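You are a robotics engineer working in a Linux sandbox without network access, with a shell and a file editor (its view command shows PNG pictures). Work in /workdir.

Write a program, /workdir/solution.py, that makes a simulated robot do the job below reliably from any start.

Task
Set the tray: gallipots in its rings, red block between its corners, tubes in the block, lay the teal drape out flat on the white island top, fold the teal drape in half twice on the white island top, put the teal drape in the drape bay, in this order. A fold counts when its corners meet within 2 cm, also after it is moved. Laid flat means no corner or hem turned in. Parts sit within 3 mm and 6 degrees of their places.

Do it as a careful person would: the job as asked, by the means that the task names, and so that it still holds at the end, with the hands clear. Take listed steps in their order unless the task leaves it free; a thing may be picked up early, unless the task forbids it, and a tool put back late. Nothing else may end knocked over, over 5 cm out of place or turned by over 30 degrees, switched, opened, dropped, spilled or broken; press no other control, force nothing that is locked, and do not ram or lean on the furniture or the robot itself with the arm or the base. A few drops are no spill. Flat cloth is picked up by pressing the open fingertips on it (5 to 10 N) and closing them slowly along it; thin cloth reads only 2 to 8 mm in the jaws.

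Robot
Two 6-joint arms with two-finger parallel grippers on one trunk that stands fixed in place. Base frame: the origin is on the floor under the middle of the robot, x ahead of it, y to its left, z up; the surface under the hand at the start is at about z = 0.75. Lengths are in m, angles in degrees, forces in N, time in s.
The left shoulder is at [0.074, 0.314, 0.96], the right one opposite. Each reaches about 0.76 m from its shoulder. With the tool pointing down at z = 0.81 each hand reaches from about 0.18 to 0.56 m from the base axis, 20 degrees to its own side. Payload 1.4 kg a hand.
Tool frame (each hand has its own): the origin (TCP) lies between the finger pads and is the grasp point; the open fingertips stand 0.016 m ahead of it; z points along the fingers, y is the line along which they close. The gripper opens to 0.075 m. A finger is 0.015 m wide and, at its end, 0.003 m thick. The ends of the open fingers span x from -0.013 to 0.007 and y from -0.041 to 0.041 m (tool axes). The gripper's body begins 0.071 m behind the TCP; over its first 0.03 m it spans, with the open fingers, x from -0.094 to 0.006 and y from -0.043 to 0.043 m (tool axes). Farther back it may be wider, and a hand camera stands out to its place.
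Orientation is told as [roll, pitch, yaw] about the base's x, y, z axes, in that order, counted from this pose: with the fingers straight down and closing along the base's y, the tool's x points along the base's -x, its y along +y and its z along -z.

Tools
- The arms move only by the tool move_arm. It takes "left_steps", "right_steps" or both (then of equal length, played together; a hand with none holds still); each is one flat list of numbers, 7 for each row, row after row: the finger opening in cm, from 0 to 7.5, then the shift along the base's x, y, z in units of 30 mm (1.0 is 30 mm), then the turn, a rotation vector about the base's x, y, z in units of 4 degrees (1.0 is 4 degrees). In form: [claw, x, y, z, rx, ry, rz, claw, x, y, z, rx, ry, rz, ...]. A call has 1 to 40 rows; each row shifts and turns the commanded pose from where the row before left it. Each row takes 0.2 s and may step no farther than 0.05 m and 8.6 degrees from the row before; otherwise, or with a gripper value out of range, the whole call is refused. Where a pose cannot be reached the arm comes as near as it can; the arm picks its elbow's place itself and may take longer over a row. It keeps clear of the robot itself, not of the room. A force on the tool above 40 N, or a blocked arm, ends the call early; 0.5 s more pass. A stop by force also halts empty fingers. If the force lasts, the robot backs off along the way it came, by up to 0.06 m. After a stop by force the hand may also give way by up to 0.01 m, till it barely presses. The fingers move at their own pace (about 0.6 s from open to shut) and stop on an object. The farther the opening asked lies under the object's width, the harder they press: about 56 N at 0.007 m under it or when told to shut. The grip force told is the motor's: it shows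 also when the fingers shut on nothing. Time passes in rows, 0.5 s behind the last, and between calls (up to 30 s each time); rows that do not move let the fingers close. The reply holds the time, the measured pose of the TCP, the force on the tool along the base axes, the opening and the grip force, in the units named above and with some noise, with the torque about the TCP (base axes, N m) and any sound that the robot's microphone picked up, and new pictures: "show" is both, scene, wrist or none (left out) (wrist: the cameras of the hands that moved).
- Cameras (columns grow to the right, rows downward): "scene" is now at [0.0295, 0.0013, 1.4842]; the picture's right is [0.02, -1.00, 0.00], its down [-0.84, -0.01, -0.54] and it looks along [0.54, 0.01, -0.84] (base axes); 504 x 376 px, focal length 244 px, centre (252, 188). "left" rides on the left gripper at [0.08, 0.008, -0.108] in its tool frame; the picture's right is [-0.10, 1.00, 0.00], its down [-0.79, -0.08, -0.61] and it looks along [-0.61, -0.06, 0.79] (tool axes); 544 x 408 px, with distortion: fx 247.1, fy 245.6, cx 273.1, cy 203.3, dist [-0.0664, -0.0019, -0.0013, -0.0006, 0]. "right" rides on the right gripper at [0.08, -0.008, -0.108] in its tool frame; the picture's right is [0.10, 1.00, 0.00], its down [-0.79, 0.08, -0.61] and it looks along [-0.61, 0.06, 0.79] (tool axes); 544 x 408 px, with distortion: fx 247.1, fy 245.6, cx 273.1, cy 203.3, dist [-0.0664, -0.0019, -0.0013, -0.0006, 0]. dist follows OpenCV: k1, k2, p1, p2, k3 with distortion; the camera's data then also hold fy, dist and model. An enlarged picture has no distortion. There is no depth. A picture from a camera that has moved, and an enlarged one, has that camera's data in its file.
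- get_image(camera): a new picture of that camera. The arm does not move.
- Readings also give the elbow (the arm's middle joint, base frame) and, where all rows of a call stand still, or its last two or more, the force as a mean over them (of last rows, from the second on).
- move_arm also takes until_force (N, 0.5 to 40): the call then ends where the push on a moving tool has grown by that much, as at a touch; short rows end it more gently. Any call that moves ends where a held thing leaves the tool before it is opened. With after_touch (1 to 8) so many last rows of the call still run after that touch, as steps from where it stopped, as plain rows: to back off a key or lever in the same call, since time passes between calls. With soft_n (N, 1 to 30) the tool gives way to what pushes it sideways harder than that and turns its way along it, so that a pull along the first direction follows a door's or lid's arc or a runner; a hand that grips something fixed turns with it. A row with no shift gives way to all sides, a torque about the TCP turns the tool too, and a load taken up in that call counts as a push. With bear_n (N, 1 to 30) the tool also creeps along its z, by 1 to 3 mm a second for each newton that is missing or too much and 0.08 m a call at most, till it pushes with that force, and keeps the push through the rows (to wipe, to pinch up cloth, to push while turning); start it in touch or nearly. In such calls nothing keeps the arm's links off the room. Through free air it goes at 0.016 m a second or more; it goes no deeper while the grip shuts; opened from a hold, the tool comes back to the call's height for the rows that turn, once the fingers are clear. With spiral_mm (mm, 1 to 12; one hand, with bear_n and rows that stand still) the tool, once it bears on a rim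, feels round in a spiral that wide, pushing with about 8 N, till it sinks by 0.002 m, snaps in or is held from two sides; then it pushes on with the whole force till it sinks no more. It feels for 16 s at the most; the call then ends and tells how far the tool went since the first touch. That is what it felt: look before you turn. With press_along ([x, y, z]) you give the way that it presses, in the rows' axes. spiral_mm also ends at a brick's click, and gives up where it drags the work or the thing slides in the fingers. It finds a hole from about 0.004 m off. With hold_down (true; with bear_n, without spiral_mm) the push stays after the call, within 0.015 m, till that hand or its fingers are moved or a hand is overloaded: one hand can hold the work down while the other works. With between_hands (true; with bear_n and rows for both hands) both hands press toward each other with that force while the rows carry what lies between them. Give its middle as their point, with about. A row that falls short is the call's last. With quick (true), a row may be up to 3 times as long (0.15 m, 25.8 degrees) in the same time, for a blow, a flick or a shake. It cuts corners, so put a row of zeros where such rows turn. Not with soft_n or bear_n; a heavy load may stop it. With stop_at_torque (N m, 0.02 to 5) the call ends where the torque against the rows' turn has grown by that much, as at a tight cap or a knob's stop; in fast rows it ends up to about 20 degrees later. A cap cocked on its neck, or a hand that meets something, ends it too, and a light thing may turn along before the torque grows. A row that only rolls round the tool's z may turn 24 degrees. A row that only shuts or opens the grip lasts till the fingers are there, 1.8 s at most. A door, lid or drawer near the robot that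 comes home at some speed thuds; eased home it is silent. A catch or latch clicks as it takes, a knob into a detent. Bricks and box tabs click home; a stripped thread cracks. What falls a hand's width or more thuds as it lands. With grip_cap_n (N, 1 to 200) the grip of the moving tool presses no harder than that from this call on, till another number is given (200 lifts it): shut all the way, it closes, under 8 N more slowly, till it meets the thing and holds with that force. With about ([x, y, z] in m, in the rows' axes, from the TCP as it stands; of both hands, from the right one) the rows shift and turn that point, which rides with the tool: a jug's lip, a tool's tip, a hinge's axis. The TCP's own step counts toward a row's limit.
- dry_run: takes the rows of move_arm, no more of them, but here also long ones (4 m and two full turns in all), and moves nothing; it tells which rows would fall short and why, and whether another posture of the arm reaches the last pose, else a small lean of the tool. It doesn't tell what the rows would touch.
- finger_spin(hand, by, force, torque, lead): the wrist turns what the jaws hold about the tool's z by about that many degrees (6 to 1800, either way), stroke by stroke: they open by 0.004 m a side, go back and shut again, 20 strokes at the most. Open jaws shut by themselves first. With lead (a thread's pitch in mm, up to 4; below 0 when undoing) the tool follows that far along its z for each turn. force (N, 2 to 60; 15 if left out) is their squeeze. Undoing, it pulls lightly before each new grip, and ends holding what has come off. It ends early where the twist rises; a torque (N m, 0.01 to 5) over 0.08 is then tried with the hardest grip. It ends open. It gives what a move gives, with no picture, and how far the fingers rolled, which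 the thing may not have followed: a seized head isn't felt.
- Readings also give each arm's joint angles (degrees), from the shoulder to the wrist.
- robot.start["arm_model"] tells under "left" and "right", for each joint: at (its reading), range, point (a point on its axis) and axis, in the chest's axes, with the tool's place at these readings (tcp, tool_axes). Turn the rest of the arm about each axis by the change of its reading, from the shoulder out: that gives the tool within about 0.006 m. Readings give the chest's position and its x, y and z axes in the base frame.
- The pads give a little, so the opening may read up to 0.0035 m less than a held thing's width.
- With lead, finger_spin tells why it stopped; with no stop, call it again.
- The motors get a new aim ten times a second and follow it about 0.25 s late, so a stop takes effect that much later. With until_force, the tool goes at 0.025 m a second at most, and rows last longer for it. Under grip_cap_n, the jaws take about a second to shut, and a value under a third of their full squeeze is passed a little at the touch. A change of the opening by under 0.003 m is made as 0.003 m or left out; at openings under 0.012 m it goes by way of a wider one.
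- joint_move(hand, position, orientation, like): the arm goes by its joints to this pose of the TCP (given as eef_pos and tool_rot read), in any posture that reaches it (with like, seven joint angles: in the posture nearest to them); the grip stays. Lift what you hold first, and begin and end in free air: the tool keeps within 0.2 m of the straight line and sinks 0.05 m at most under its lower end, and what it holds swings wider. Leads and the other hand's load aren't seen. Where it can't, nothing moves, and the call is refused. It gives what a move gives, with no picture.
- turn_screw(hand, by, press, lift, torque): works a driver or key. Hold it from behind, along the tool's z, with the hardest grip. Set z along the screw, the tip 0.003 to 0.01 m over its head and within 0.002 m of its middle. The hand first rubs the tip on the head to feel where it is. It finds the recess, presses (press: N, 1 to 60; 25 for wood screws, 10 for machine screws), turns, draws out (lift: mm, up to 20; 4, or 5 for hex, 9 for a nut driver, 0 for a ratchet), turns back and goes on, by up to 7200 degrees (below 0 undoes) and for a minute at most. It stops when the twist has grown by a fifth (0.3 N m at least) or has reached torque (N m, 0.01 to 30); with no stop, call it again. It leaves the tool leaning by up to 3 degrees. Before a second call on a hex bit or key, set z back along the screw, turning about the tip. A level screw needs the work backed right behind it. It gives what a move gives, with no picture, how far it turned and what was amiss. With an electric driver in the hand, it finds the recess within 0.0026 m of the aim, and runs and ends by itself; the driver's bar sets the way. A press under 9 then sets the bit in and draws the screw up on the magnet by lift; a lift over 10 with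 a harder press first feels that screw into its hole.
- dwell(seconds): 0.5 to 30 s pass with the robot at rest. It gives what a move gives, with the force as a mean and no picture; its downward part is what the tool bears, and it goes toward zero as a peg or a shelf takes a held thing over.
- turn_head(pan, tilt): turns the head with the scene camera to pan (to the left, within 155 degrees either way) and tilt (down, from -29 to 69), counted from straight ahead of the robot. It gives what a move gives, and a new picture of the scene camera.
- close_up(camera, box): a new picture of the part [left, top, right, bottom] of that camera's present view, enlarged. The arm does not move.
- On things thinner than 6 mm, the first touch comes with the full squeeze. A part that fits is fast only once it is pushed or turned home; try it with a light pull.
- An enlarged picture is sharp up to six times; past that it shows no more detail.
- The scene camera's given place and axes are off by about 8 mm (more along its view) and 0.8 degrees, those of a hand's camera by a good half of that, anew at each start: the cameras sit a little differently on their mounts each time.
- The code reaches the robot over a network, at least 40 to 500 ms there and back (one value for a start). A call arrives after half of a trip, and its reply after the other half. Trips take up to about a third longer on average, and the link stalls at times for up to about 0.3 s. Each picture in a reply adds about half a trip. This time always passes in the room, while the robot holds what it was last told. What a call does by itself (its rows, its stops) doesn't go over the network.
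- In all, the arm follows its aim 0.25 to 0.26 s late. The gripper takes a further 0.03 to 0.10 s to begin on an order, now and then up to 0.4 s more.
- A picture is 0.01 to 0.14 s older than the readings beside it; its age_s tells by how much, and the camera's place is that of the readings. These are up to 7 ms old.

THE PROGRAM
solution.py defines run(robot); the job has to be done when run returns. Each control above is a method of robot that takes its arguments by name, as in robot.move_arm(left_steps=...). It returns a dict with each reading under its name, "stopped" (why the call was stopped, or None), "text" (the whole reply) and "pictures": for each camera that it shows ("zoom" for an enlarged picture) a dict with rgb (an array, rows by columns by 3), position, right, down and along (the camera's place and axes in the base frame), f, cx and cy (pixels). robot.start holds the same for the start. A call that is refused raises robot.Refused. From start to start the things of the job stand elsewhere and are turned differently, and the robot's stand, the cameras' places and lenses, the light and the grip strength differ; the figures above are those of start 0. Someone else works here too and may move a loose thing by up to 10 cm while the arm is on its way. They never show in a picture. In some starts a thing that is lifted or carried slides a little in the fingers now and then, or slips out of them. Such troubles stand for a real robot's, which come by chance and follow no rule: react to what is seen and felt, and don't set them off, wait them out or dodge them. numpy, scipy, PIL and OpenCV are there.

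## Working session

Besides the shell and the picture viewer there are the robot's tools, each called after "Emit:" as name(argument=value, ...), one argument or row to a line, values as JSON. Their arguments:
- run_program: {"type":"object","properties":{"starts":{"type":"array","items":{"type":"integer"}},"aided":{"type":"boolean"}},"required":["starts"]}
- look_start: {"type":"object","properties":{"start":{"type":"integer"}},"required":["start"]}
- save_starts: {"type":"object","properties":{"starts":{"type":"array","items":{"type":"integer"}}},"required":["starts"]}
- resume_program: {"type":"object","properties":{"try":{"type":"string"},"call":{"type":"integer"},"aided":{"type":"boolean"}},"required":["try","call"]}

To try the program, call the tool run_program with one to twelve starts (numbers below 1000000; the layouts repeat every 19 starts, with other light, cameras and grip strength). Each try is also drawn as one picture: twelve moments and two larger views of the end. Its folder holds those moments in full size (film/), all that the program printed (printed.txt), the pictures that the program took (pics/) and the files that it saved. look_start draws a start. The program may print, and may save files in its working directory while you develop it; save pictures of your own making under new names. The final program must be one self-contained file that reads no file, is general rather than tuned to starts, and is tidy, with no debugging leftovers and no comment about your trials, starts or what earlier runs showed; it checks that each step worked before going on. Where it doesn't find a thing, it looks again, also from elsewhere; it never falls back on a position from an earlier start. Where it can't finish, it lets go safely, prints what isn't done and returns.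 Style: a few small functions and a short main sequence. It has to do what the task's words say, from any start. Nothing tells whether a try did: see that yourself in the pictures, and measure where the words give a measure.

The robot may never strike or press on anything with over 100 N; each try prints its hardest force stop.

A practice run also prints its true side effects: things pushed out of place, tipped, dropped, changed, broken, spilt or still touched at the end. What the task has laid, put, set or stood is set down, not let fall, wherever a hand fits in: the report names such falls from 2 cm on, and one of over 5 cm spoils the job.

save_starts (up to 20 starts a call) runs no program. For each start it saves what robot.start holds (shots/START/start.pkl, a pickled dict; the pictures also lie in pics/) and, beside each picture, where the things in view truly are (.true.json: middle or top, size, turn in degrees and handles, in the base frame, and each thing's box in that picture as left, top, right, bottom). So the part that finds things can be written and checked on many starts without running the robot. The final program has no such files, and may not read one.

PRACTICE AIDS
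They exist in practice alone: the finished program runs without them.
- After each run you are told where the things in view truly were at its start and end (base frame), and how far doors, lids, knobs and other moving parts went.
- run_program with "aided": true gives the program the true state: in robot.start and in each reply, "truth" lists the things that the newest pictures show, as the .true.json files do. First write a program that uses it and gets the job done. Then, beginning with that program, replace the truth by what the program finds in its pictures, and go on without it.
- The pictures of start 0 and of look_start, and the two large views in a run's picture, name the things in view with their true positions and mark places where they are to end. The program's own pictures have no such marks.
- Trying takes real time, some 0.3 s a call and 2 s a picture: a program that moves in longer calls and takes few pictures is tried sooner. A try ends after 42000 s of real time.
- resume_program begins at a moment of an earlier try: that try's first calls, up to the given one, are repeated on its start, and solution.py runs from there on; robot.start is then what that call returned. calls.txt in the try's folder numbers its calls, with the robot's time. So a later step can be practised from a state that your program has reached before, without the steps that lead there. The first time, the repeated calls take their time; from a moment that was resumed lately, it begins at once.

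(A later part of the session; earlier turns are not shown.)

```bash
cd /workdir && cat dev/p5_drape.py
```

```text
# ---------------------------------------------------------------- holding the drape by a hem

FINGER_END = 0.016
EMPTY = 0.0008                 # shut jaws that read less hold no cloth
TWO_LAYERS = (0.00205, 0.0036)  # what they read on two flat layers
BITE, BESIDE = 0.0365, 0.008   # a hem is taken with one finger so far inside it and one so far beside it
LEANS, ROLLS = np.arange(-36, 73, 6), np.arange(-42, 91, 6)
LOW_TILTS = [(lean, roll) for lean in range(0, 49, 6) for roll in (54, 48, 42)]


class Hold:
    """A hand's place on a hem, so far along it from a corner; `inward` points across the hem into the cloth."""

    def __init__(self, arm, corner, along, reach, inward, yaw=-90, lean=0):
        self.arm, self.corner, self.along, self.reach, self.inward = arm, corner, along, reach, inward
        self.yaw, self.lean, self.roll = yaw, lean, 0
        self.hem = self.start = corner    # the place as sighted, and where the fingers shut
        self.taken = 0                    # how far inside the hem they hold

    @property
    def tip(self):
        return placed(self.arm.pose, [0, 0, FINGER_END])

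    def pose(self, tip, lean, roll):
        """The tool's pose, leaning along the hem and rolled inwards about it, with the fingertips there."""
        unrolled = hand_pose(tip, heading(self.inward) + self.yaw, lean)
        axes = turn(np.cross(self.inward, UP) * np.radians(roll)) @ unrolled[:3, :3]
        return frame(tip - axes @ [0, 0, FINGER_END], axes)

    def place(self, corner):
        """Where the fingertips belong when the corner lies there."""
        return level(corner + (self.along + self.inward) * self.reach, TOP)

    def sight(self, view, doubt):
        """Finds the corner, and the hand's place on the hem, in a picture; tells whether both show."""
        points = teal_outline(view)
        corner = sight_corner(points, self.corner, self.along, self.inward, doubt) if self.reach else self.corner
        hem = None if corner is None else sight_hem(points, corner + self.along * self.reach, self.inward)
        if hem is not None:
            self.corner, self.hem = corner, level(hem, TOP)
        return hem is not None

    def ease(self, tips, roll, other, rolls=ROLLS, force=0):
        """The lean and roll nearest to the wanted ones that reach these places at ease beside the other arm."""
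        best = (np.inf, None)
        for cost, *tilt in sorted((1.5 * abs(a - self.lean) + abs(b - roll), a, b) for a in LEANS for b in rolls):
            if cost >= best[0]:
                break
            for tip in tips:
                cost += self.arm.strain(self.pose(tip, *tilt), other, force) / len(tips) if cost < best[0] else 0
            best = min(best, (cost, tilt), key=lambda option: option[0])
        if best[1] is None:
            raise Failed(f"the drape is out of the {self.arm.side} arm's reach")
        return best[1]


def look_at_hem(rig, hold, tilt):
    """Brings the hand over its place on the hem, and returns a picture that shows the corner."""
    arm = hold.arm
    for back, doubt in ((0.07, 0.04), (0.15, 0.12), (0.07, 0.04), (0.11, 0.04), (0.15, 0.04)):
        tip = level(hold.corner + hold.along * hold.reach + hold.inward * 0.01, TOP)
        away = unit(UP * 0.4 - hold.pose(tip, *hold.ease([tip], tilt, NO_BALLS))[:3, 2])
        over = tip + away * back
        rig.travel({arm: hold.pose(over, *hold.ease([tip + UP * 0.01, over], tilt, rig.hull_beside(arm)))})
        view = rig.look(arm)
        if hold.sight(view, doubt) and doubt < 0.05:
            return view
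    raise Slipped("the drape's hem was not where it had been seen")


def scoop(rig, hold):
    """Presses one fingertip on the cloth, and sweeps the hem up against it with the other."""
    arm, force = hold.arm, 10
    for bite in BITE + np.array([0, 0.003, 0.006, 0.009]):
        arm.opening = opening = bite + BESIDE
        widths = np.r_[np.arange(opening, 0.0115, -0.005), 0]
        tilts = np.degrees(0.0006 / np.maximum(widths, 0.02))
        view, aim = look_at_hem(rig, hold, tilts[0]), bite + 0.0015
        for excess in np.arange(0.002, 0.009, 0.001):
            tip = hold.hem + hold.inward * (aim - opening / 2)
            lean, _ = hold.ease([tip, tip + hold.inward * opening / 2], tilts[0], rig.hull_beside(arm), tilts[:1], force)
            lower = rig.press(arm, hold.pose(tip, lean, tilts[0]), force)
            view.refresh()
            hold.sight(view, 0.04)
            off = (hold.tip - hold.hem) @ hold.inward + opening / 2 - bite
            log('NOTE press', arm.side, round(lower, 4), 'lean', lean, 'off', round(off, 4), 'J3', round(np.degrees(arm.angles[2])))
            if abs(lower) < 0.004 and -0.0015 < off < excess:
                break
            aim -= np.clip(off / 2, -0.002, 0.002) * (abs(lower) < 0.004)
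        inner = level(hold.tip + hold.inward * opening / 2, TOP)
        poses = [hold.pose(inner - hold.inward * max(width, 0.003) / 2, lean, tilt) for width, tilt in zip(widths, tilts)]
        if rig.play({arm: arm.aims(poses[1:], -force * UP)}, {arm: widths[1:]}):
            rig.grip([arm], 0)
        poses = [shifted(pose, UP * 0.012) for pose in poses]
        rig.move({arm: poses[-1:]}, speed=0.05, learn=False)
        hold.taken = (inner - hold.hem) @ hold.inward
        log('NOTE scoop', arm.side, arm.width, 'taken', round(hold.taken, 4), 'reach', round((inner - hold.corner) @ hold.along, 4))
        if arm.width > EMPTY:
            hold.reach, hold.start, hold.lean = (inner - hold.corner) @ hold.along, inner, lean
            return
        rig.play({arm: arm.aims(poses[::-1], np.zeros(3))}, {arm: widths[::-1]})
        rig.move({arm: [shifted(poses[0], UP * 0.04)]})
    raise Failed("the drape's hem could not be picked up")


def gather(rig, hold, slant):
    """Sets a fingertip on the table on either side of a corner, and shuts them on all its layers."""
    arm, force = hold.arm, 9
    for hold.reach in hold.reach + np.array([0, 0.003, 0.006]):
        arm.opening, hold.lean = min(OPEN, 3 * hold.reach + 0.028), 6
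        view, hold.lean = look_at_hem(rig, hold, 0), slant
        for _ in range(4):
            lean, _ = hold.ease([hold.place(hold.corner)], 0, rig.hull_beside(arm), [0], force)
            lower = rig.press(arm, hold.pose(hold.place(hold.corner), lean, 0), force)
            view.refresh()
            hold.sight(view, 0.04)
            if max(abs(lower), apart(hold.tip, hold.place(hold.corner))) < 0.004:
                break
        pose, hold.start = hold.pose(level(hold.tip, TOP), lean, 0), level(hold.tip, TOP)
        widths = np.r_[np.arange(arm.opening - 0.008, 0.0115, -0.008), 0]
        if rig.play({arm: arm.aims([pose] * len(widths), -force * UP)}, {arm: widths}):
            rig.grip([arm], 0)
        log('NOTE key gather', arm.side[0], arm.width, 'lean', lean, ((hold.tip - hold.corner) @ np.c_[hold.inward, hold.along] * 1000).round())
        taken = (hold.tip - hold.corner) @ (hold.inward + hold.along) / 2
        rig.move({arm: [shifted(pose, UP * 0.012)]}, speed=0.05, learn=False)
        if arm.width > EMPTY:
            hold.reach, hold.taken, hold.lean = taken, taken, lean
            return
        rig.grip([arm], OPEN)
        rig.move({arm: [shifted(pose, UP * 0.05)]})
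    raise Failed("the drape's corner could not be picked up")


def lower_finger(hold, tilt, along, inward, up, opening=OPEN):
    """The pose of the rolled hand that has its lower fingertip so far along, inwards and up from the corner."""
    across = hold.inward * np.cos(np.radians(tilt[1])) + UP * np.sin(np.radians(tilt[1]))
    tip = level(hold.corner, TOP + up) + hold.along * along + hold.inward * inward
    return hold.pose(tip + across * (opening / 2 + 0.003), *tilt)


def easiest_tilt(rig, hold, steps):
    """The least strain with which the lower finger takes these steps, and the lean and roll for it."""
    other = rig.hull_beside(hold.arm) - [0, 0, 0, 0.008]
    return min((max(hold.arm.strain(lower_finger(hold, tilt, *step), other) for step in steps)
                + 0.1 * abs(tilt[0] - 24) - tilt[1], tilt) for tilt in LOW_TILTS)


def face_corner(rig, hold, last_step):
    """Sets the lower finger on the top in front of the corner, and finds the corner from there."""
    arm, points, beside = hold.arm, survey_drape(rig), (0.01, -0.028)
    arm.opening, hold.corner = OPEN, points[(points @ (hold.along + hold.inward)).argmin()]
    _, tilt = easiest_tilt(rig, hold, [(*beside, 0), last_step])
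    log('PEEK', _N[0]); log('NOTE trace', arm.side[0], tilt, mm(hold.corner[:2]))
    rig.travel({arm: lower_finger(hold, tilt, *beside, 0.05)})
    rig.feel_top(arm, lower_finger(hold, tilt, *beside, 0), 4)
    seen = sight_corner(teal_outline(rig.look(arm)), hold.corner, hold.along, hold.inward, 0.05)
    hold.corner = hold.corner if seen is None else seen


def slip_under(rig, hold, holder, depth, space):
    """Slides the lower finger under the hem beside the hand that holds it up; tells whether cloth covers it now."""
    arm, (far, aside) = hold.arm, (holder.tip - hold.corner) @ np.c_[hold.along, hold.inward]
    stroke, ways = np.array([(0, -0.042, 0.022), (0, -0.016, 0.018), (0, -0.011, 0.002), (-0.055, depth - 0.012, 0)]), []
    for along in far - space - np.array([0, 0.006, 0.015, 0.025, 0.035]):
        hem = (aside - holder.taken) * along / far
        steps, entry = stroke + (along, hem, 0), hold.corner + hold.along * along + hold.inward * hem
        strain, tilt = easiest_tilt(rig, hold, steps)
        ways.append((strain - 2000 * along, tilt, steps, level(entry, TOP + 0.008)))
    _, tilt, steps, guess = min(ways, key=lambda way: way[0])
    hold.lean, hold.roll = tilt
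    log('NOTE trace in', mm([far, aside, far - steps[0][0]]), tilt)
    if rig.move({arm: [shifted(arm.pose, UP * 0.015), lower_finger(hold, tilt, *steps[0])]}, 0.08):
        return False
    hem = sight_hem(teal_outline(rig.look(arm), guess[2]), guess, hold.inward, 0.04)
    log('PEEKB', _N[0]); log('NOTE key hem', None if hem is None else mm((hem - guess) @ hold.inward))
    poses = [shifted(lower_finger(hold, tilt, *step), 0 if hem is None else hem - guess) for step in steps]
    if rig.move({arm: poses[1:3]}, 0.06):
        return False
    log(TRUTH and log('PEEKS', rig.look(holder.arm).n) or None); log(TRUTH and log('PEEKD', rig.look(arm).n) or None)
    if rig.move({arm: poses[2:]}, 0.05, -0.6 * UP):
        return False
    view = rig.look(arm)
    log('PEEKE', _N[0])
    finger = [[(0, np.copysign(y, -arm.pose[2, 1]), 0.008) for y in np.linspace(0.035, 0.045, 11)]]
    return view.sample(teal_mask(view).astype(np.float32), placed(arm.pose, finger)).min() > 0.5


def raised(hold, height):
    """Where a hand holds its corner up so that the hem runs taut to the other corner."""
    return hold.start + (hold.inward + hold.along / 3) * height ** 2 / 0.2 + UP * height


def run_to_corner(rig, hold, holder, steps):
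    """Runs the lower finger along under the hem, slackens it and shuts the jaws; tells whether they hold two layers."""
    arm, (_, tilt) = hold.arm, easiest_tilt(rig, hold, [steps[0], steps[-1]])
    halfway = lower_finger(hold, np.mean([tilt, (hold.lean, hold.roll)], 0), 0.06, steps[0][1] + 0.006, 0.001)
    poses, (hold.lean, hold.roll) = [lower_finger(hold, tilt, *step) for step in steps], tilt
    if rig.move({arm: [halfway, poses[0]]}, speed=0.05, push=-1.5 * UP):
        return False
    log(TRUTH and log('PEEKC', rig.look(arm).n) or None)
    carry(rig, {holder: [holder.tip + holder.along * V('give', 0.01) - UP * V('sink', 0.008)]}, speed=0.05)
    if rig.play({arm: arm.aims(poses, np.zeros(3))}, {arm: [step[3] for step in steps]}):
        rig.grip([arm], 0)
    log('NOTE key traced', arm.side[0], arm.width); peek(rig, arm); pairs(rig, 't')
    return TWO_LAYERS[0] < arm.width < TWO_LAYERS[1]


def take_corner(rig, hold, holder, lift, space):
    """Takes a corner by its faces; the other hand holds the hem up so high, and so far from where the finger enters."""
    for height, depth in ((lift, 0.028), (lift + 0.004, 0.032)):
        steps = [(0.02, depth, 0.007 * (1 - width / OPEN), width) for width in (*np.arange(OPEN, 0.012, -0.01), 0)]
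        carry(rig, {holder: [raised(holder, height)]}, speed=0.08)
        face_corner(rig, hold, steps[-1])
        if slip_under(rig, hold, holder, depth, space) and run_to_corner(rig, hold, holder, steps):
            hold.reach, hold.taken, hold.start = 0.023, 0.014, level(hold.tip, TOP)
            return
        log('NOTE key missed')
        hold.arm.opening = max(hold.arm.opening, 0.02)
        way_out = np.array([[0, 0.005], [0.045, 0.01], [0.045, 0.07]]) @ [-hold.inward, UP]
        carry(rig, {hold: hold.tip + way_out}, speed=0.06)
        rest(rig, [hold.arm])
    raise Slipped("the drape's corner could not be taken between the fingers")


def carry(rig, ways, tilts=None, speed=0.12, push=(0, 0, 0)):
    """Takes the fingertips of each hold through its points, all in step; tilts holds yaw, lean and roll for each."""
    last, paths = {hold: hold.tip for hold in ways}, {hold.arm: [] for hold in ways}
    hulls = {arm: arm.hull(arm.angles + arm.offsets) for arm in rig.arms}
    for index, ends in enumerate(zip(*ways.values())):
        count = int(max(np.linalg.norm(end - last[hold]) for hold, end in zip(ways, ends)) / (0.6 * speed)) + 1
        for hold, tilt in zip(ways, np.broadcast_to(tilts[index], (2, 3)) if tilts else []):
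            hold.yaw, hold.lean, hold.roll = tilt
        for tips in np.linspace(list(last.values()), ends, count + 1)[1:]:
            for hold, tip in zip(ways, tips):
                arm, other = hold.arm, hulls[rig.other(hold.arm)]
                pose = hold.pose(tip, *hold.ease([tip], hold.roll, other))
                paths[arm].append(pose)
                hulls[arm] = arm.hull(arm.solve(pose)[0] + arm.offsets)
        last = dict(zip(ways, ends))
    if rig.move(paths, speed=speed, push=push) or any(hold.arm.opening == 0 and hold.arm.width < EMPTY for hold in ways):
        raise Slipped("the drape slipped out of the fingers")


def settle_tips(rig, ends):
    for _ in range(2):
        off = {hold: [end] for hold, end in ends.items() if np.linalg.norm(end - hold.tip) > 0.0015}
        if off:
            carry(rig, off)


def let_go(rig, ends, opening=0.06, stroke=()):
    """Opens the fingers at these places just over the top, so that the hem unrolls, and withdraws by way of a stroke."""
    settle_tips(rig, ends)
    log(note_release(rig, ends))
    arms = [hold.arm for hold in ends]
    rig.grip(arms, opening, round(opening / 0.02))
    way = np.array([*stroke, (0.03, 0.09)] if stroke else [(0, 0.06), (0, 0.11)])
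    carry(rig, {hold: level(hold.tip, TOP) + way @ [hold.inward, UP] for hold in ends}, speed=0.06 if stroke else 0.12)
    rest(rig, arms)


def rest(rig, arms):
    for arm in arms[::-1]:
        rig.travel({arm: rest_pose(arm)})


# ---------------------------------------------------------------- sliding the drape under the fingertips
< truncated lines 271-349 >
...s[1] + inset @ inwards, -inwards[0] * min(short - 0.004, farthest))
        rest(rig, [arm])


def lay_flat(rig, tray):
    for _ in range(4):
        spread(rig, tray)
        ends = four_corners(survey_drape(rig))
        for arm, order in zip(rig.arms, ([3, 0, 1], [2, 1, 0])):
            draw_out(rig, arm, ends[order], FLAT[0], [0.015, 0.025], 0.01)
        points = survey_drape(rig)
        log('PEEK', _N[0]); corners(); log('NOTE key blunt', np.array(blunt_corners(points)).astype(int))
        if has_size(points, FLAT, 0.013) and not any(blunt_corners(points)):
            return
    raise Failed("the drape would not lie flat")


def far_corner(view, hold, guess, doubts):
    """The corner that lies across the cloth from this hold, as near to the guess as it shows; or None."""
    points = teal_outline(view)
    sightings = [sight_corner(points, guess, hold.along, -hold.inward, doubt) for doubt in doubts]
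    return next((corner for corner in sightings if corner is not None), None)


def near_holds(rig, reach, yaw=-90):
    left, right, far_right, far_left = four_corners(survey_drape(rig))
    way = unit(far_left + far_right - left - right)
    across = np.cross(way, UP)
    return [Hold(*place, reach, way, yaw) for place in zip(rig.arms, (left, right), (across, -across))]


class Fold:
    """Two held corners on their way to the free ones; leads tell how far aside and short of these to let go."""

    def __init__(self, rig, holds, length, leads):
        self.rig, self.holds, self.leads, self.way = rig, holds, leads, holds[0].inward
        self.length, self.taken = length, np.mean([hold.taken for hold in holds])
        self.half = length / 2 - 0.018 - self.taken
        self.free, self.unseen, self.bias = {}, set(holds), np.zeros(3)

    def feel(self, tilts):
        """Touches the top with each hand, tilted as it is to land, to learn how high it then really is."""
        path = np.array([[0, 0.035], [-0.005, 0.04], [-0.01, 0.04]]) @ [self.way, UP]
        carry(self.rig, {hold: hold.start + hold.along * 0.003 + path for hold in self.holds}, tilts)
        for hold in self.holds:
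            pose = hold.arm.pose
            log(None); before = hold.arm.offsets
            self.rig.feel_top(hold.arm, shifted(pose, UP * (TOP + 0.006 - hold.tip[2]) - self.way * 0.01), 4)
            self.rig.move({hold.arm: [pose]}, speed=0.08, learn=False)
            log('NOTE key felt', hold.arm.side[0], mm(hold.arm.point[2] - hold.arm.true_tool(hold.arm.angles, hold.arm.told, before)[2, 3]))

    def draw_up(self, far, tilts):
        """Lifts the held corners till the free ones are drawn to this distance from the robot."""
        near = np.mean([hold.corner[0] for hold in self.holds])
        ahead, high = 0.25 - near - self.taken, self.length + 0.325 - self.taken - far
        rise = np.array([[0, 0.06], [ahead, self.half], [ahead, high], [ahead + 0.03, self.half]]) @ [self.way, UP]
        carry(self.rig, {hold: hold.start + hold.along * 0.003 + rise for hold in self.holds}, tilts)
        self.free = {hold: hold.corner + self.way * (far - near) for hold in self.holds}
        self.look()

    def sight(self, hold, view, doubts=(0.06, 0.1)):
        """Looks for the corner on which this hold is to land; one that has not been seen yet is taken to move with it."""
        corner = far_corner(view, hold, self.free[hold], doubts)
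        log(note_free(hold, corner, self.free))
        if corner is not None and view.pose[2, 3] > TOP + 0.085:
            self.unseen, shift = self.unseen - {hold}, corner - self.free[hold]
            for other in self.unseen | {hold}:
                self.free[other] = self.free[other] + shift

    def ends(self, height):
        return {hold: level(self.free[hold] + self.bias, TOP + height)
                + hold.along * (hold.reach + aside) - self.way * (hold.taken + short)
                for hold, (aside, short) in zip(self.holds, self.leads)}

    def close_in(self, stages, tilts=None):
        """Takes the hands through places so far short of their ends and so high."""
        path = np.array(stages) @ [-self.way, UP]
        carry(self.rig, {hold: end + path for hold, end in self.ends(0).items()}, tilts, 0.09)

    def look(self):
        for hold in self.holds[::-1]:
            self.sight(hold, self.rig.look(hold.arm))

    def lay_over(self, *stages):
        for stage in stages:
            self.close_in([self.half * np.array(stage)])
            self.look()

    def landing_line(self):
        """Where, along the hem, the head sees that the right hand belongs for the side edges to meet; or None."""
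        right, free = self.holds[1], self.free[self.holds[1]]
        view = self.rig.zoom(np.vstack([around(right.tip, 0.04), around(free, 0.05)]))
        log('PEEKG', _N[0])
        held, loose = teal_outline(view, right.tip[2]) - right.tip, teal_outline(view)
        loose = loose[(held @ self.way > 0.03) & (apart(loose, free) < 0.06)]
        edge = loose[apart(loose[:, None], loose + self.way * 0.012).min(1, initial=1) < 0.003]
        held = held[(np.abs(held @ self.way - 0.006) < 0.018) & (np.abs(held @ right.along) < 0.045)]
        if min(len(edge), len(held)) < 3:
            return None
        overhang = -held[(held @ right.along).argmin()] @ (right.along + 0.6 * self.way)
        log('NOTE mark', mm(np.median(edge, axis=0)[:2]), 'overhang', mm(overhang))
        return np.median(edge @ right.along) + overhang

    def descend(self, tilts):
        """Lays the held corners over till they are just above the free ones, lining the side edges up on the way."""
        right, lines = self.holds[1], []
        for short, high in ((0.68, 0.8), (0.54, 0.68), (0.35, 0.5)):
            self.lay_over((short, high))
            line = self.landing_line() if high > 0.6 else None
            lines += [] if line is None else [line]
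            if lines:
                self.bias += right.along * (np.mean(lines) - self.ends(0)[right] @ right.along)
        self.close_in([(0.022, 0.035), (0.006, 0.02)], tilts)
        self.close_in([(0, 0.018)])

    def shortfall(self):
        """How far the right hand, close above the free corner, still has to go ahead."""
        right = self.holds[1]
        points = teal_outline(self.rig.look(right.arm))
        points = points[apart(points, self.free[right]) < 0.055] - right.tip
        return points[(points @ (right.along - self.way / 2)).argmin()] @ self.way - 0.0275 if len(points) else 0

    def home_in(self, tilts):
        """Lands the held corners by sight, anew from above if the cloth slides away; returns the hands' ends."""
        right = self.holds[1]
        for play in (0.008, 0.008, 0.009, 0.011, np.inf):
            self.descend(tilts[1:])
            short = self.shortfall()
            log('NOTE key home', mm(short), 'bias', mm(self.bias[:2]), 'off', mm(right.tip - self.ends(0.018)[right]))
            if abs(short) < play:
                self.bias += self.way * (short + (right.tip - self.ends(0)[right]) @ self.way)
                return self.ends(0.018)
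            self.close_in([(0.022, 0.035), (0.05, 0.075)], tilts[1::-1])
            self.bias += self.way * np.clip(0.7 * short, -0.012, 0.012)


def check_size(rig, sides, play, fault):
    if not has_size(survey_drape(rig), sides, play):
        raise Failed(fault)


def flip_hem(rig, spot, way, clear):
    """Pins the cloth with one fingertip, and opens the other one along it to push a turned hem over."""
    arm, force, widths = rig.left if spot[1] > -0.08 else rig.right, 7, np.linspace(0.015, OPEN, 13)
    hold, tilts = Hold(arm, spot, np.cross(way, UP), 0, way), np.degrees(clear / widths)
    lean, _ = hold.ease([spot, spot + way * 0.06], tilts[-1], rig.hull_beside(arm), tilts[-1:], force)
    poses = [hold.pose(level(spot, CLOTH) + way * width / 2, lean, tilt) for width, tilt in zip(widths, tilts)]
    arm.opening = widths[0]
    rig.travel({arm: shifted(poses[0], UP * 0.04)})
    rig.feel_top(arm, poses[0], force)
    rig.play({arm: arm.aims(poses[1:], -force * UP)}, {arm: widths[1:]})
    log(TRUTH and log('PEEKL', rig.look(arm).n) or None)
    way_out = np.array([[0, 0.007], [0.02, 0.009], [0.02, 0.05]]) @ [way, UP]
    carry(rig, {hold: level(hold.tip, CLOTH) + way_out}, speed=0.05)
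    rest(rig, [arm])


def unroll_hem(rig):
    """Turns the hem of the folded drape's upper half out, wherever it has stayed turned back."""
    for share, clear in ((30, 0.0015), (85, 0.0008), (50, 0.0003), (15, 0), (70, -0.0005), (30, -0.001), (None, None)):
        view, points = picture_drape(rig)
        corners = four_corners(points)
        lip, way = turned_hem(view, corners), unit([-1, -1, 1, 1] @ corners)
        if not len(lip):
            return
        log('NOTE key lip', len(lip)); log('PEEK', _N[0]); pairs(None, 'key')
        if share:
            asides, backs = ((lip - corners[3]) @ np.c_[np.cross(way, UP), -way]).T
            aside = np.percentile(asides, share, method="nearest")
            back = np.percentile(backs[np.abs(asides - aside) < 0.02], 85) + 0.028
            spot = corners[3] + np.cross(way, UP) * np.clip(aside, 0.025, DRAPE[1] - 0.025) - way * back
            flip_hem(rig, spot, way, clear)
    raise Failed("the drape's hem stays turned back")


def fold_once(rig, tray):
    holds = near_holds(rig, 0.015)
    for hold in holds[::-1]:
        scoop(rig, hold)
    fold = Fold(rig, holds, DRAPE[0], V('leads1', [(0.001, 0.013), (0.008, -0.001)]))
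    fold.draw_up(max(0.46, tray[0, 3] + 0.145), [(-90, 0, 0)] * 4)
    fold.lay_over((0.5, 0.7), (0.27, 0.5))
    fold.close_in([(0.02, 0.047), (0, 0.027)], [[(-90, 30, roll), (-90, 0, roll)] for roll in (-18, -30)])
    let_go(rig, fold.ends(0.027))
    unroll_hem(rig)
    check_size(rig, DRAPE / [2, 1], 0.025, "the corners of the first fold do not meet")


def left_bound(tray):
    """How far to the left the folded drape may swing, well clear of the tray and within both hands' reach."""
    return placed(tray, TRAY_RIM)[:, 1].min() / 3 - 0.035


def turn_strip(rig, tray):
    """Turns the folded drape to the right by a quarter, sliding it under the fingertips of both hands."""
    corners = four_corners(survey_drape(rig))
    turned = heading(max([[1, -1, -1, 1], [-1, -1, 1, 1]] @ corners, key=np.linalg.norm)) - 90
    knots = np.add(V('knots', [[0.42, -0.235, -30], [0.445, -0.215, -60], [0.455, -0.165, -94]]), [0, left_bound(tray), 0])
    knots = np.vstack([[*corners.mean(0)[:2], turned], knots[[*(knots[:2, 2] < turned), True]]])
    path = np.vstack([knots[0], *(np.linspace(a, b, 4)[1:] for a, b in zip(knots, knots[1:]))])
    lefts, rights = np.swapaxes([placed(upright(level(place, CLOTH), place[2]), V('spots', [[-0.075, 0.075, 0], [0.01, -0.128, 0]]))
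                                 for place in path], 0, 1)
    left = touch_cloth(rig, rig.left, lefts[0], 4, 0.004, V('left_yaw', -18), roll=V('left_roll', 24))
    right = touch_cloth(rig, rig.right, rights[0], 4, 0.004, V('turn_yaw', 75), lean=12)
    tilts = [[(left.yaw + angle * V('follow', 1.25), 0, V('left_roll', 24)), (right.yaw + angle, 12, 0)] for angle in path[1:, 2] - path[0, 2]]
    carry(rig, {left: lefts[1:], right: rights[1:]}, tilts, V('turn_speed', 0.08), -4 * UP)
    lift_fingers(rig, [left, right])
    rest(rig, rig.arms)


def make_room(rig, tray):
    """Slides the turned strip away, so that both hands fit in at its near end."""
    corners = four_corners(survey_drape(rig))
    shift = [min(0.43, tray[0, 3] + 0.11) - corners[:2, 0].min(), left_bound(tray) - 0.085 - corners[0, 1], 0]
    slide_cloth(rig, rig.right, corners.mean(0) - [0, 0.016, 0], shift)
    rest(rig, [rig.right])
    draw_out(rig, rig.right, four_corners(survey_drape(rig))[:3], STRIP[1], [0.06, 0.045], 0.05)
    check_size(rig, STRIP, 0.04, "the first fold came apart as the drape was turned")


def take_end(rig):
    """Takes both corners at the near end of the strip by their faces: each hand holds the end up for the other."""
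    holds = left, right = near_holds(rig, 0.012, -45)
    corners, right.yaw = [hold.corner for hold in holds], 90
    gather(rig, left, V('slant', 30))
    carry(rig, {left: [raised(left, height) for height in (0.02, 0.035, 0.046)]},
          [(-55, 42, 0), (-72, 48, 0), (-90, 60, -12)], 0.1)
    take_corner(rig, right, left, V('lift', 0.045), V('space', 0.026))
    carry(rig, {left: [raised(left, 0.035), raised(left, 0.012) - left.inward * 0.012],
                right: [raised(right, 0.025), raised(right, 0.04)]},
          [[(-70, 36, 0), (90, 36, 30)], [(-45, 30, 0), (90, 54, 0)]], 0.08)
    let_go(rig, {left: left.tip}, 0.05)
    log(pairs(rig, 'g'))
    left.yaw = -90
    take_corner(rig, left, right, 0.044, 0.042)
    left.reach = max(0.036, apart(*corners) - right.reach - apart(left.tip, right.tip) - 0.022)
    log('NOTE key reach', mm([left.reach, apart(*corners), apart(left.tip, right.tip)]))
    for hold in holds:
        hold.corner = np.mean(corners, 0) - hold.along * STRIP[1] / 2
        hold.start = level(hold.corner + hold.along * hold.reach + hold.inward * right.reach, TOP)
    return holds


def fold_again(rig, tray):
    make_room(rig, tray)
    tilts = [[(-90, 24, roll), (90, 42, roll)] for roll in (24, 0, -24, -36)]
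    fold = Fold(rig, take_end(rig), DRAPE[1], V('leads2', [(0.001, 0.033), (0.002, 0.015)]))
    fold.feel(tilts[:3])
    fold.draw_up(0.46, tilts[1:2] * 4)
    log(None); BOX[0] = fold.free[fold.holds[1]] + [[0.07, 0.25, 0], [-0.19, -0.08, 0]]
    let_go(rig, fold.home_in(tilts[1:]), 0.04, [(0.02, 0.022), (0.035, 0.037)])
    log('PEEKZ', rig.zoom(BOX.pop()).n); BOX.append(None)
    check_size(rig, DRAPE[::-1] / 2, 0.032, "the corners of the second fold do not meet")


def stow(rig, tray):
    """Slides the packet beside the bay, and draws it over the rim by the corner where its creases meet."""
    corners = four_corners(survey_drape(rig))
    log(pairs(None, 'key p', FOUR))
    slide_cloth(rig, rig.right, corners.mean(0), level(placed(tray, BAY + [-0.01, -0.2, 0]), CLOTH) - corners[0])
    rest(rig, [rig.right])
    hold = near_holds(rig, V('stow_reach', 0.014), -45)[0]
    log(pairs(None, 'key s', FOUR))
    gather(rig, hold, 42)
    log(pairs(rig, 'key h', FOUR))
    hold.inward = tray[:3, 0]
    path = placed(tray, BAY + [[0.035, -0.19, 0.04], [0.07, -0.125, 0.05], [0.045, -0.02, 0.04], [0.005, 0.058, 0.03],
                               [-0.073, V('bay_y', 0.094), 0.014]])
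    carry(rig, {hold: path}, [(yaw, 24, 0) for yaw in (-58, -78, -74, -65, -54)], 0.08)
    log(pairs(rig, 'key c', FOUR))
    let_go(rig, {hold: path[-1]})
    points = placed(np.linalg.inv(tray), survey_drape(rig)) - BAY
    log('NOTE key bay', mm(points.min(0)[:2]), mm(points.max(0)[:2])); pairs(None, 'key b', FOUR)
    if np.abs(points[:, :2]).max() > BAY_HALF + 0.025:
        raise Failed("the drape does not lie within its bay")
```

```bash
cd /workdir && cat dev/p4_drape_sight.py dev/p6_main.py; cat f.sh b.sh; cat dev/e45.py; cat tmp/vm.py tmp/ed.py
```

```text
# ---------------------------------------------------------------- seeing the drape

CLOTH = TOP + 0.002                 # height of the drape's hems
DRAPE = np.array([0.412, 0.353])    # its length and width
FLAT = np.array([0.415, 0.353])     # the sides of its outline as it lies open
STRIP = np.array([0.362, 0.199])    # the same once it is folded and turned


def teal_mask(view):
    """The drape's pixels, with those that its sheen makes pale."""
    red, green, blue = colours(view)
    hue, strength = (blue < 1.12 * green) & (blue > red), (green - red - 4) / (green + red + 1)
    _, labels = cv2.connectedComponents((hue & (strength > 0.075)).astype(np.uint8))
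    sure = np.bincount(labels[hue & (strength > 0.22)], minlength=labels.max() + 1)
    return (sure > np.maximum(20, 0.02 * np.bincount(labels.ravel())))[labels] & (labels > 0)


def teal_outline(view, z=CLOTH):
    """Points along the drape's outline, where it shows against something light."""
    mask = teal_mask(view)
    if mask.sum() < 100:
        return np.zeros((0, 3))
    pixels = outline(view, mask, view.rgb[..., 0])
    lightest = cv2.dilate(colours(view)[0], np.ones((17, 17)))[tuple(np.round(pixels).astype(int).T[::-1])]
    return view.on_level(pixels[lightest > 1.3 * np.median(view.rgb[..., 0][mask]) + 15], z)


def picture_drape(rig):
    """An enlarged picture of the drape from the head, and the drape's outline in it."""
    for view in head_views(rig):
        patches = [view.on_level(pixels_of(blob), CLOTH) for blob in blobs(teal_mask(view), 300)]
        patch = next((patch for patch in patches if np.linalg.norm(patch.mean(0)[:2]) < 0.85), None)
        if patch is not None and view.shows(view.project(patch)).all():
            hull = cv2.convexHull(flat_points(patch))
            close = rig.zoom(np.vstack([patch + [0.03, 0.03, 0], patch - [0.03, 0.03, 0]]))
            points = teal_outline(close)
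            points = points[[cv2.pointPolygonTest(hull, point, True) > -0.015 for point in flat_points(points)]]
            if len(points) > 100:
                return close, points
    raise Failed("the drape was not found")


def survey_drape(rig):
    return picture_drape(rig)[1]


def near_hem(points):
    """The left and right ends of the widest side that faces the robot and is about straight."""
    hull = cv2.approxPolyDP(cv2.convexHull(flat_points(points)), 0.005, True)[:, 0]
    hull = np.c_[hull, np.full(len(hull), CLOTH)]
    sides = [(a, b) for a in hull for b in hull
             if a[1] > b[1] and ((a - hull) @ np.cross(unit(a - b), UP)).max() < 0.022]
    return max(sides, key=lambda side: side[0][1] - side[1][1])


def four_corners(points):
    """The corners of an outline: near left, near right, far right and far left."""
    yaw = wrapped(cv2.minAreaRect(flat_points(points))[2], 90)
    return np.array([points[(points @ toward(yaw + angle)).argmax()] for angle in (135, 225, 315, 45)])


def side_lengths(corners):
    return np.linalg.norm(corners - np.roll(corners, -1, axis=0), axis=1)


def sight_corner(points, guess, along, inward, doubt):
    """The corner of an outline, near the guess, from which its sides run these two ways; or None."""
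    near = points[np.linalg.norm((points - guess)[:, :2], axis=1) < doubt + 0.015]
    if not len(near):
        return None
    tip = corner = near[(near @ (along + inward)).argmin()]
    for way, across in ((along, inward), (inward, along)):
        run, aside = (points - tip) @ way, (points - tip) @ across
        aside = aside[(np.abs(run - 0.02) < 0.011) & (np.abs(aside + 0.4 * run) < run)]
        if len(aside) < 3:
            return None
        corner = corner + across * np.median(aside)
    return corner if apart(corner, guess) < doubt else None


def sight_hem(points, guess, inward, doubt=0.03):
    """The point of an outline that lies straight in or out from the guess; or None."""
    depth, aside = (points - guess) @ inward, (points - guess) @ np.cross(UP, inward)
    depth = depth[(np.abs(aside) < 0.025) & (np.abs(depth) < doubt)]
    return guess + inward * np.median(depth) if len(depth) >= 6 else None


def has_size(points, sides, play):
    """Whether an outline is a rectangle with these sides, ahead and across, so that nothing is turned in or out."""
    corners = four_corners(points)
    polygon = flat_points(corners)
    astray = np.percentile([abs(cv2.pointPolygonTest(polygon, point, True)) for point in flat_points(points)], 99)
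    log('NOTE size', ((side_lengths(corners) - np.tile(sides[::-1], 2)) * 1000).round(), round(astray * 1000))
    return max(*np.abs(side_lengths(corners) - np.tile(sides[::-1], 2)), astray - 0.005) < play


def blunt_corners(points):
    """Tells for each corner whether its tip is turned in."""
    corners = four_corners(points)
    return [np.ptp(points[(points - corner) @ way < 0.006] @ np.cross(UP, way)) > 0.023
            for corner, way in zip(corners, unit(corners.mean(0) - corners))]


def turned_hem(view, corners):
    """Points where the upper half of the folded drape has an edge well short of the far side."""
    back = unit([1, 1, -1, -1] @ corners)
    grid = np.linspace(corners[3], corners[2], 300)[12:-12] + np.arange(0.025, 0.095, 0.001)[:, None, None] * back
    shade = cv2.blur(np.log(view.sample(colours(view)[1], grid) + 10), (7, 1))
    edges = np.abs(shade[3:] - shade[:-3]) > 0.1
    return grid[3:][edges & (edges.any(0).sum() > 20)]


# ---------------------------------------------------------------- the job

def set_down(rig):
    holding = [arm for arm in rig.arms if arm.opening == 0 and arm.width > EMPTY]
    if holding:
        ends = {arm: [shifted(arm.pose, UP * min(0, TOP + 0.028 - arm.point[2]))] for arm in holding}
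        rig.move(ends, 0.06, until_force=15)
        rig.grip(holding, min(OPEN, holding[0].width + 0.04), 2)


def clear_hands(rig):
    """Sets down whatever the hands hold, and takes them clear."""
    for step in (lambda: set_down(rig), lambda: withdraw(rig, rig.right), lambda: withdraw(rig, rig.left)):
        try:
            step()
        except (Failed, rig.robot.Refused):
            for arm in rig.arms:
                arm.aim = arm.angles


JOB = [("set the tray", set_tray),
       ("lay the drape out flat", lay_flat),
       ("fold the drape in half", fold_once),
       ("turn it for the second fold", turn_strip),
       ("fold it in half again", fold_again),
       ("put the drape in its bay", stow)]


def attempt(rig, tray, step):
    """Takes a step, and begins it anew with clear hands if something gets away."""
    for _ in range(2):
        try:
            return step(rig, tray)
        except Slipped:
            log('NOTE key RETRY', sys.exc_info()[1])
            clear_hands(rig)
    return step(rig, tray)


def run(robot):
    rig, to_do = Rig(robot), list(JOB)
    try:
        tray = get_bearings(rig)
        while to_do:
            attempt(rig, tray, to_do[0][1])
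            log(stage(rig, tray, to_do[0][1].__name__))
            del to_do[0]
    except (Failed, robot.Refused) as trouble:
        log(failed())
        clear_hands(rig)
        print(f"Stopped because {trouble}. Not done: {', '.join(name for name, _ in to_do)}.")
#!/bin/bash
# final build: parts without the development hooks
cd /workdir; python3 - <<'PY'
import re,glob
s=''.join(open(f).read() for f in sorted(glob.glob('dev/p[0-9]_*.py')))
s=re.sub(r'^ *log\(.*\n','',s,flags=re.M)
s=re.sub(r"\bV\('\w+', ((?:[^()]|\([^()]*\))*)\)",r'\1',s)
s=re.sub(r'\n{4,}','\n\n\n',s)
open('solution.py','w').write(s)
PY
python3 -m py_compile solution.py && python3 tmp/undef.py solution.py x; wc solution.py
#!/bin/bash
# development build: parts + debug hooks + experiment
cd /workdir; cat dev/p[0-9]_*.py dev/dbg.py "$@" > solution.py; python3 -m py_compile solution.py && python3 tmp/undef.py solution.py && date
JOB[0]=('x',set_tubes); P['play']=0.04
@guarded
def run(robot):
    log('NOTE key V',len(P)); main(robot)
# vm.py cols scale run:n run:n ... (n may be 'z' for all scene zooms after call 24, 'last')
exec(open('/workdir/tmp/dev.py').read())
cols,sc=int(sys.argv[1]),float(sys.argv[2]); ims=[]
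for a in sys.argv[3:]:
    run,ns=a.split(':'); run=glob.glob(f'/workdir/runs/{run.replace("_","_start")}')[0].split('/')[-1]
    for n in ns.split(','):
        V=views(run)
        if n=='z': L=[k for k in V if k>24 and lv(run,k).d['side'] is None and lv(run,k).lens[0,0]>300]
        elif n=='w': L=[k for k in V if k>24 and lv(run,k).d['side']]
        elif n[0]=='-': L=[V[int(n)]]
        else: L=[int(n)]
        for k in L:
            im=cv2.resize(bgr(lv(run,k)),None,fx=sc,fy=sc,interpolation=cv2.INTER_AREA); cv2.putText(im,f'{a.split(":")[0]}#{k}',(3,12),0,0.42,(0,0,255)); ims.append(im)
tile(ims,cols)
import re
def load(n):
    global s,path
    import glob; path=glob.glob(f'/workdir/dev/{n}*.py')[0]; s=open(path).read()
def save(): open(path,'w').write(s)
def rep(a,b):
    global s
    assert s.count(a)==1,(s.count(a),a)
    s=s.replace(a,b); save()
def cut(name,new=''):
    global s
    m=re.search(rf'^def {name}\(.*?(?=^[^\s]|\Z)',s[:],re.S|re.M); s=s[:m.start()]+(new.strip('\n')+'\n\n\n' if new else '')+s[m.end():]; save()
```

```bash
cd /workdir && sed -n 268,352p dev/p5_drape.py; ls runs/163_start199 runs/163_start199/pics | head -150; cat tmp/dev.py
```

```text
# ---------------------------------------------------------------- sliding the drape under the fingertips

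def touch_cloth(rig, arm, point, force, opening=0.012, yaw=None, lean=0, roll=0):
    """Presses the fingertips on the cloth, rolled away from the shoulder by so much, and returns the hand's place."""
    tip, bearing = level(point, CLOTH), arm.bearing(point)
    hold = Hold(arm, tip, toward(bearing + 90), 0, toward(bearing), 0 if yaw is None else yaw - bearing, lean)
    pose = hold.pose(tip, *hold.ease([tip, tip + UP * 0.04], roll, rig.hull_beside(arm), [roll], force))
    arm.opening = opening
    rig.travel({arm: shifted(pose, UP * 0.04)})
    rig.feel_top(arm, pose, force)
    return hold


def lift_fingers(rig, holds):
    carry(rig, {hold: hold.tip + np.outer([0.012, 0.045], UP) for hold in holds}, speed=0.08)


def slide_cloth(rig, arm, point, shift):
    """Presses the fingertips on the cloth and slides it along."""
    hold = touch_cloth(rig, arm, point, 5)
    end, way = hold.tip + shift, unit(shift)
    for lead in (0, 1, 1):
        short = (end - hold.tip) @ way
        if short > 0.002:
            carry(rig, {hold: [end + way * short * lead]}, speed=0.04, push=5 * (0.5 * way - UP))
    lift_fingers(rig, [hold])


# ---------------------------------------------------------------- spreading, folding and stowing the drape

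def within_reach(rig):
    """The ends of the drape's near hem, after they have been pushed clear of the robot."""
    for _ in range(3):
        left, right = near_hem(survey_drape(rig))
        across = unit(left - right)
        ends = [(rig.left, left, -across), (rig.right, right, across)]
        close = [(arm, end, along) for arm, end, along in ends if end[0] < 0.258]
        for arm, end, along in close:
            slide_cloth(rig, arm, end + np.cross(across, UP) * 0.05 + along * 0.05, toward(0) * (0.28 - end[0]))
            rest(rig, [arm])
        if not close:
            return left, right
    raise Failed("the drape's hem lies too near the robot")


def spread(rig, tray):
    """Lifts the drape by its near hem till it hangs free, swings it out and lays it down towards the robot."""
    left, right = within_reach(rig)
    across = unit(left - right)
    inward = np.cross(across, UP)
    holds = [Hold(rig.left, left, -across, 0.015, inward), Hold(rig.right, right, across, 0.015, inward)]
    for hold in holds:
        scoop(rig, hold)
    high = DRAPE[0] - holds[0].taken + V('clear', 0.045)
    carry(rig, {hold: [hold.start + inward * 0.1 + UP * 0.17, hold.start + inward * 0.12 + UP * high] for hold in holds},
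          [(-90, 0, 20), (-90, 0, 60)])
    rim = placed(tray, TRAY_RIM).min(0)
    corner = level([max(0.262, rim[0] - 0.017), rim[1] - 0.037], TOP)
    span, run = DRAPE[1] + 0.006 - holds[0].reach - holds[1].reach, 0.625 - corner[0]
    for hold in holds:
        hold.inward, hold.lean = toward(0), 0
    ends = {hold: corner + [hold.taken, -holds[0].reach - aside, 0] for hold, aside in zip(holds, (0, span))}
    carry(rig, {hold: [end + [run - 0.135, 0, high]] for hold, end in ends.items()}, [(-90, 0, 75)])
    rig.call("dwell", seconds=1.5)
    log(hang(rig))
    path = np.array([[run, 0, high], [run, 0, high - V('drop', 0.026)], [run, 0, high - 0.07], [run - 0.025, 0, run - 0.025],
                     [0.2, 0, 0.225], [0.04, 0, 0.07]])
    tilts = [(-90, 0, roll) for roll in (75, 75, 75, 70, 45, 36)]
    carry(rig, {hold: end + path for hold, end in ends.items()}, tilts, speed=0.23)
    ends = {hold: end + [0.006, 0, 0.028] for hold, end in ends.items()}
    carry(rig, {hold: [end] for hold, end in ends.items()}, speed=0.08)
    let_go(rig, ends)


def draw_out(rig, arm, corners, length, inset, farthest):
    """Draws the second of three corners away from the first if a ridge keeps their side short of its length."""
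    inwards, short = unit(corners[::2] - corners[1]), length - apart(*corners[:2])
    if short > 0.012:
        log('NOTE key draw', arm.side[0], mm(short))
        slide_cloth(rig, arm, corners[1] + inset @ inwards, -inwards[0] * min(short - 0.004, farthest))
        rest(rig, [arm])


def lay_flat(rig, tray):
runs/163_start199:
calls.txt
film
film.png
pics
printed.txt
solution.py

runs/163_start199/pics:
000_left.json
000_left.png
000_right.json
000_right.png
000_scene.json
000_scene.png
002_scene.json
002_scene.png
003_zoom.json
003_zoom.png
006_left.json
006_left.png
008_left.json
008_left.png
011_left.json
011_left.png
013_left.json
013_left.png
018_right.json
018_right.png
020_right.json
020_right.png
023_right.json
023_right.png
025_right.json
025_right.png
028_scene.json
028_scene.png
029_zoom.json
029_zoom.png
031_zoom.json
031_zoom.png
036_zoom.json
036_zoom.png
040_zoom.json
040_zoom.png
046_zoom.json
046_zoom.png
047_left.json
047_left.png
055_zoom.json
055_zoom.png
056_left.json
056_left.png
066_zoom.json
066_zoom.png
067_left.json
067_left.png
071_scene.json
071_scene.png
072_zoom.json
072_zoom.png
074_zoom.json
074_zoom.png
078_zoom.json
078_zoom.png
080_zoom.json
080_zoom.png
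085_zoom.json
085_zoom.png
086_left.json
086_left.png
091_zoom.json
091_zoom.png
092_left.json
092_left.png
101_zoom.json
101_zoom.png
102_left.json
102_left.png
106_scene.json
106_scene.png
107_zoom.json
107_zoom.png
109_zoom.json
109_zoom.png
113_zoom.json
113_zoom.png
115_zoom.json
115_zoom.png
118_zoom.json
118_zoom.png
121_zoom.json
121_zoom.png
122_left.json
122_left.png
126_zoom.json
126_zoom.png
127_left.json
127_left.png
133_zoom.json
133_zoom.png
134_left.json
134_left.png
138_scene.json
138_scene.png
139_zoom.json
139_zoom.png
143_zoom.json
143_zoom.png
147_zoom.json
147_zoom.png
150_zoom.json
150_zoom.png
155_zoom.json
155_zoom.png
156_zoom.json
156_zoom.png
161_zoom.json
161_zoom.png
162_zoom.json
162_zoom.png
165_zoom.json
165_zoom.png
166_zoom.json
166_zoom.png
169_zoom.json
169_zoom.png
170_zoom.json
170_zoom.png
176_zoom.json
176_zoom.png
177_zoom.json
177_zoom.png
180_zoom.json
180_zoom.png
181_zoom.json
181_zoom.png
184_zoom.json
184_zoom.png
185_zoom.json
185_zoom.png
188_zoom.json
188_zoom.png
189_zoom.json
189_zoom.png
195_zoom.json
195_zoom.png
196_zoom.json
196_zoom.png
199_zoom.json
import sys,glob,pickle,numpy as np,cv2
np.set_printoptions(precision=4,suppress=True,linewidth=200)
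src=''.join(open(f).read() for f in sorted(glob.glob('/workdir/dev/p[0-9]_*.py')))
exec(compile(src,'sol','exec'),globals())
def lv(run,n,true=True):
    d=pickle.load(open(f'/workdir/runs/{run}/view_{n:03d}.pkl','rb'))
    v=View(d['picture'],lambda c:d['pose'],d.get('cast',np.ones(3))); v.d=d
    return v
def bgr(v): return np.clip(v.rgb[...,::-1],0,255).astype(np.uint8).copy()
def tile(ims,cols,out='/workdir/tmp/m.png'):
    h=max(i.shape[0] for i in ims); w=max(i.shape[1] for i in ims); rows=-(-len(ims)//cols)
    M=np.zeros((rows*h,cols*w,3),np.uint8)
    for k,im in enumerate(ims):
        if im.ndim==2: im=np.dstack([im]*3)
        r,c=divmod(k,cols); M[r*h:r*h+im.shape[0],c*w:c*w+im.shape[1]]=im
    cv2.imwrite(out,M)
def dots(im,px,col=(0,0,255),sc=1,r=0):
    for p in np.reshape(px,(-1,2)):
        q=(p+0.5)*sc-0.5
        if r: cv2.circle(im,(int(round(q[0])),int(round(q[1]))),r,col,1)
        elif 0<=round(q[1])<im.shape[0] and 0<=round(q[0])<im.shape[1]: im[int(round(q[1])),int(round(q[0]))]=col
    return im

def mkarm(d):
    d=dict(obstacles=np.zeros((0,4)))|d
    a=Arm.__new__(Arm); a.__dict__.update(d); return a
def arm_of(v): return mkarm(v.d['state'][0 if v.d['side']=='left' else 1])
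def views(run): return sorted(int(f.split('_')[-1][:-4]) for f in glob.glob(f'/workdir/runs/{run}/view_*.pkl'))
```

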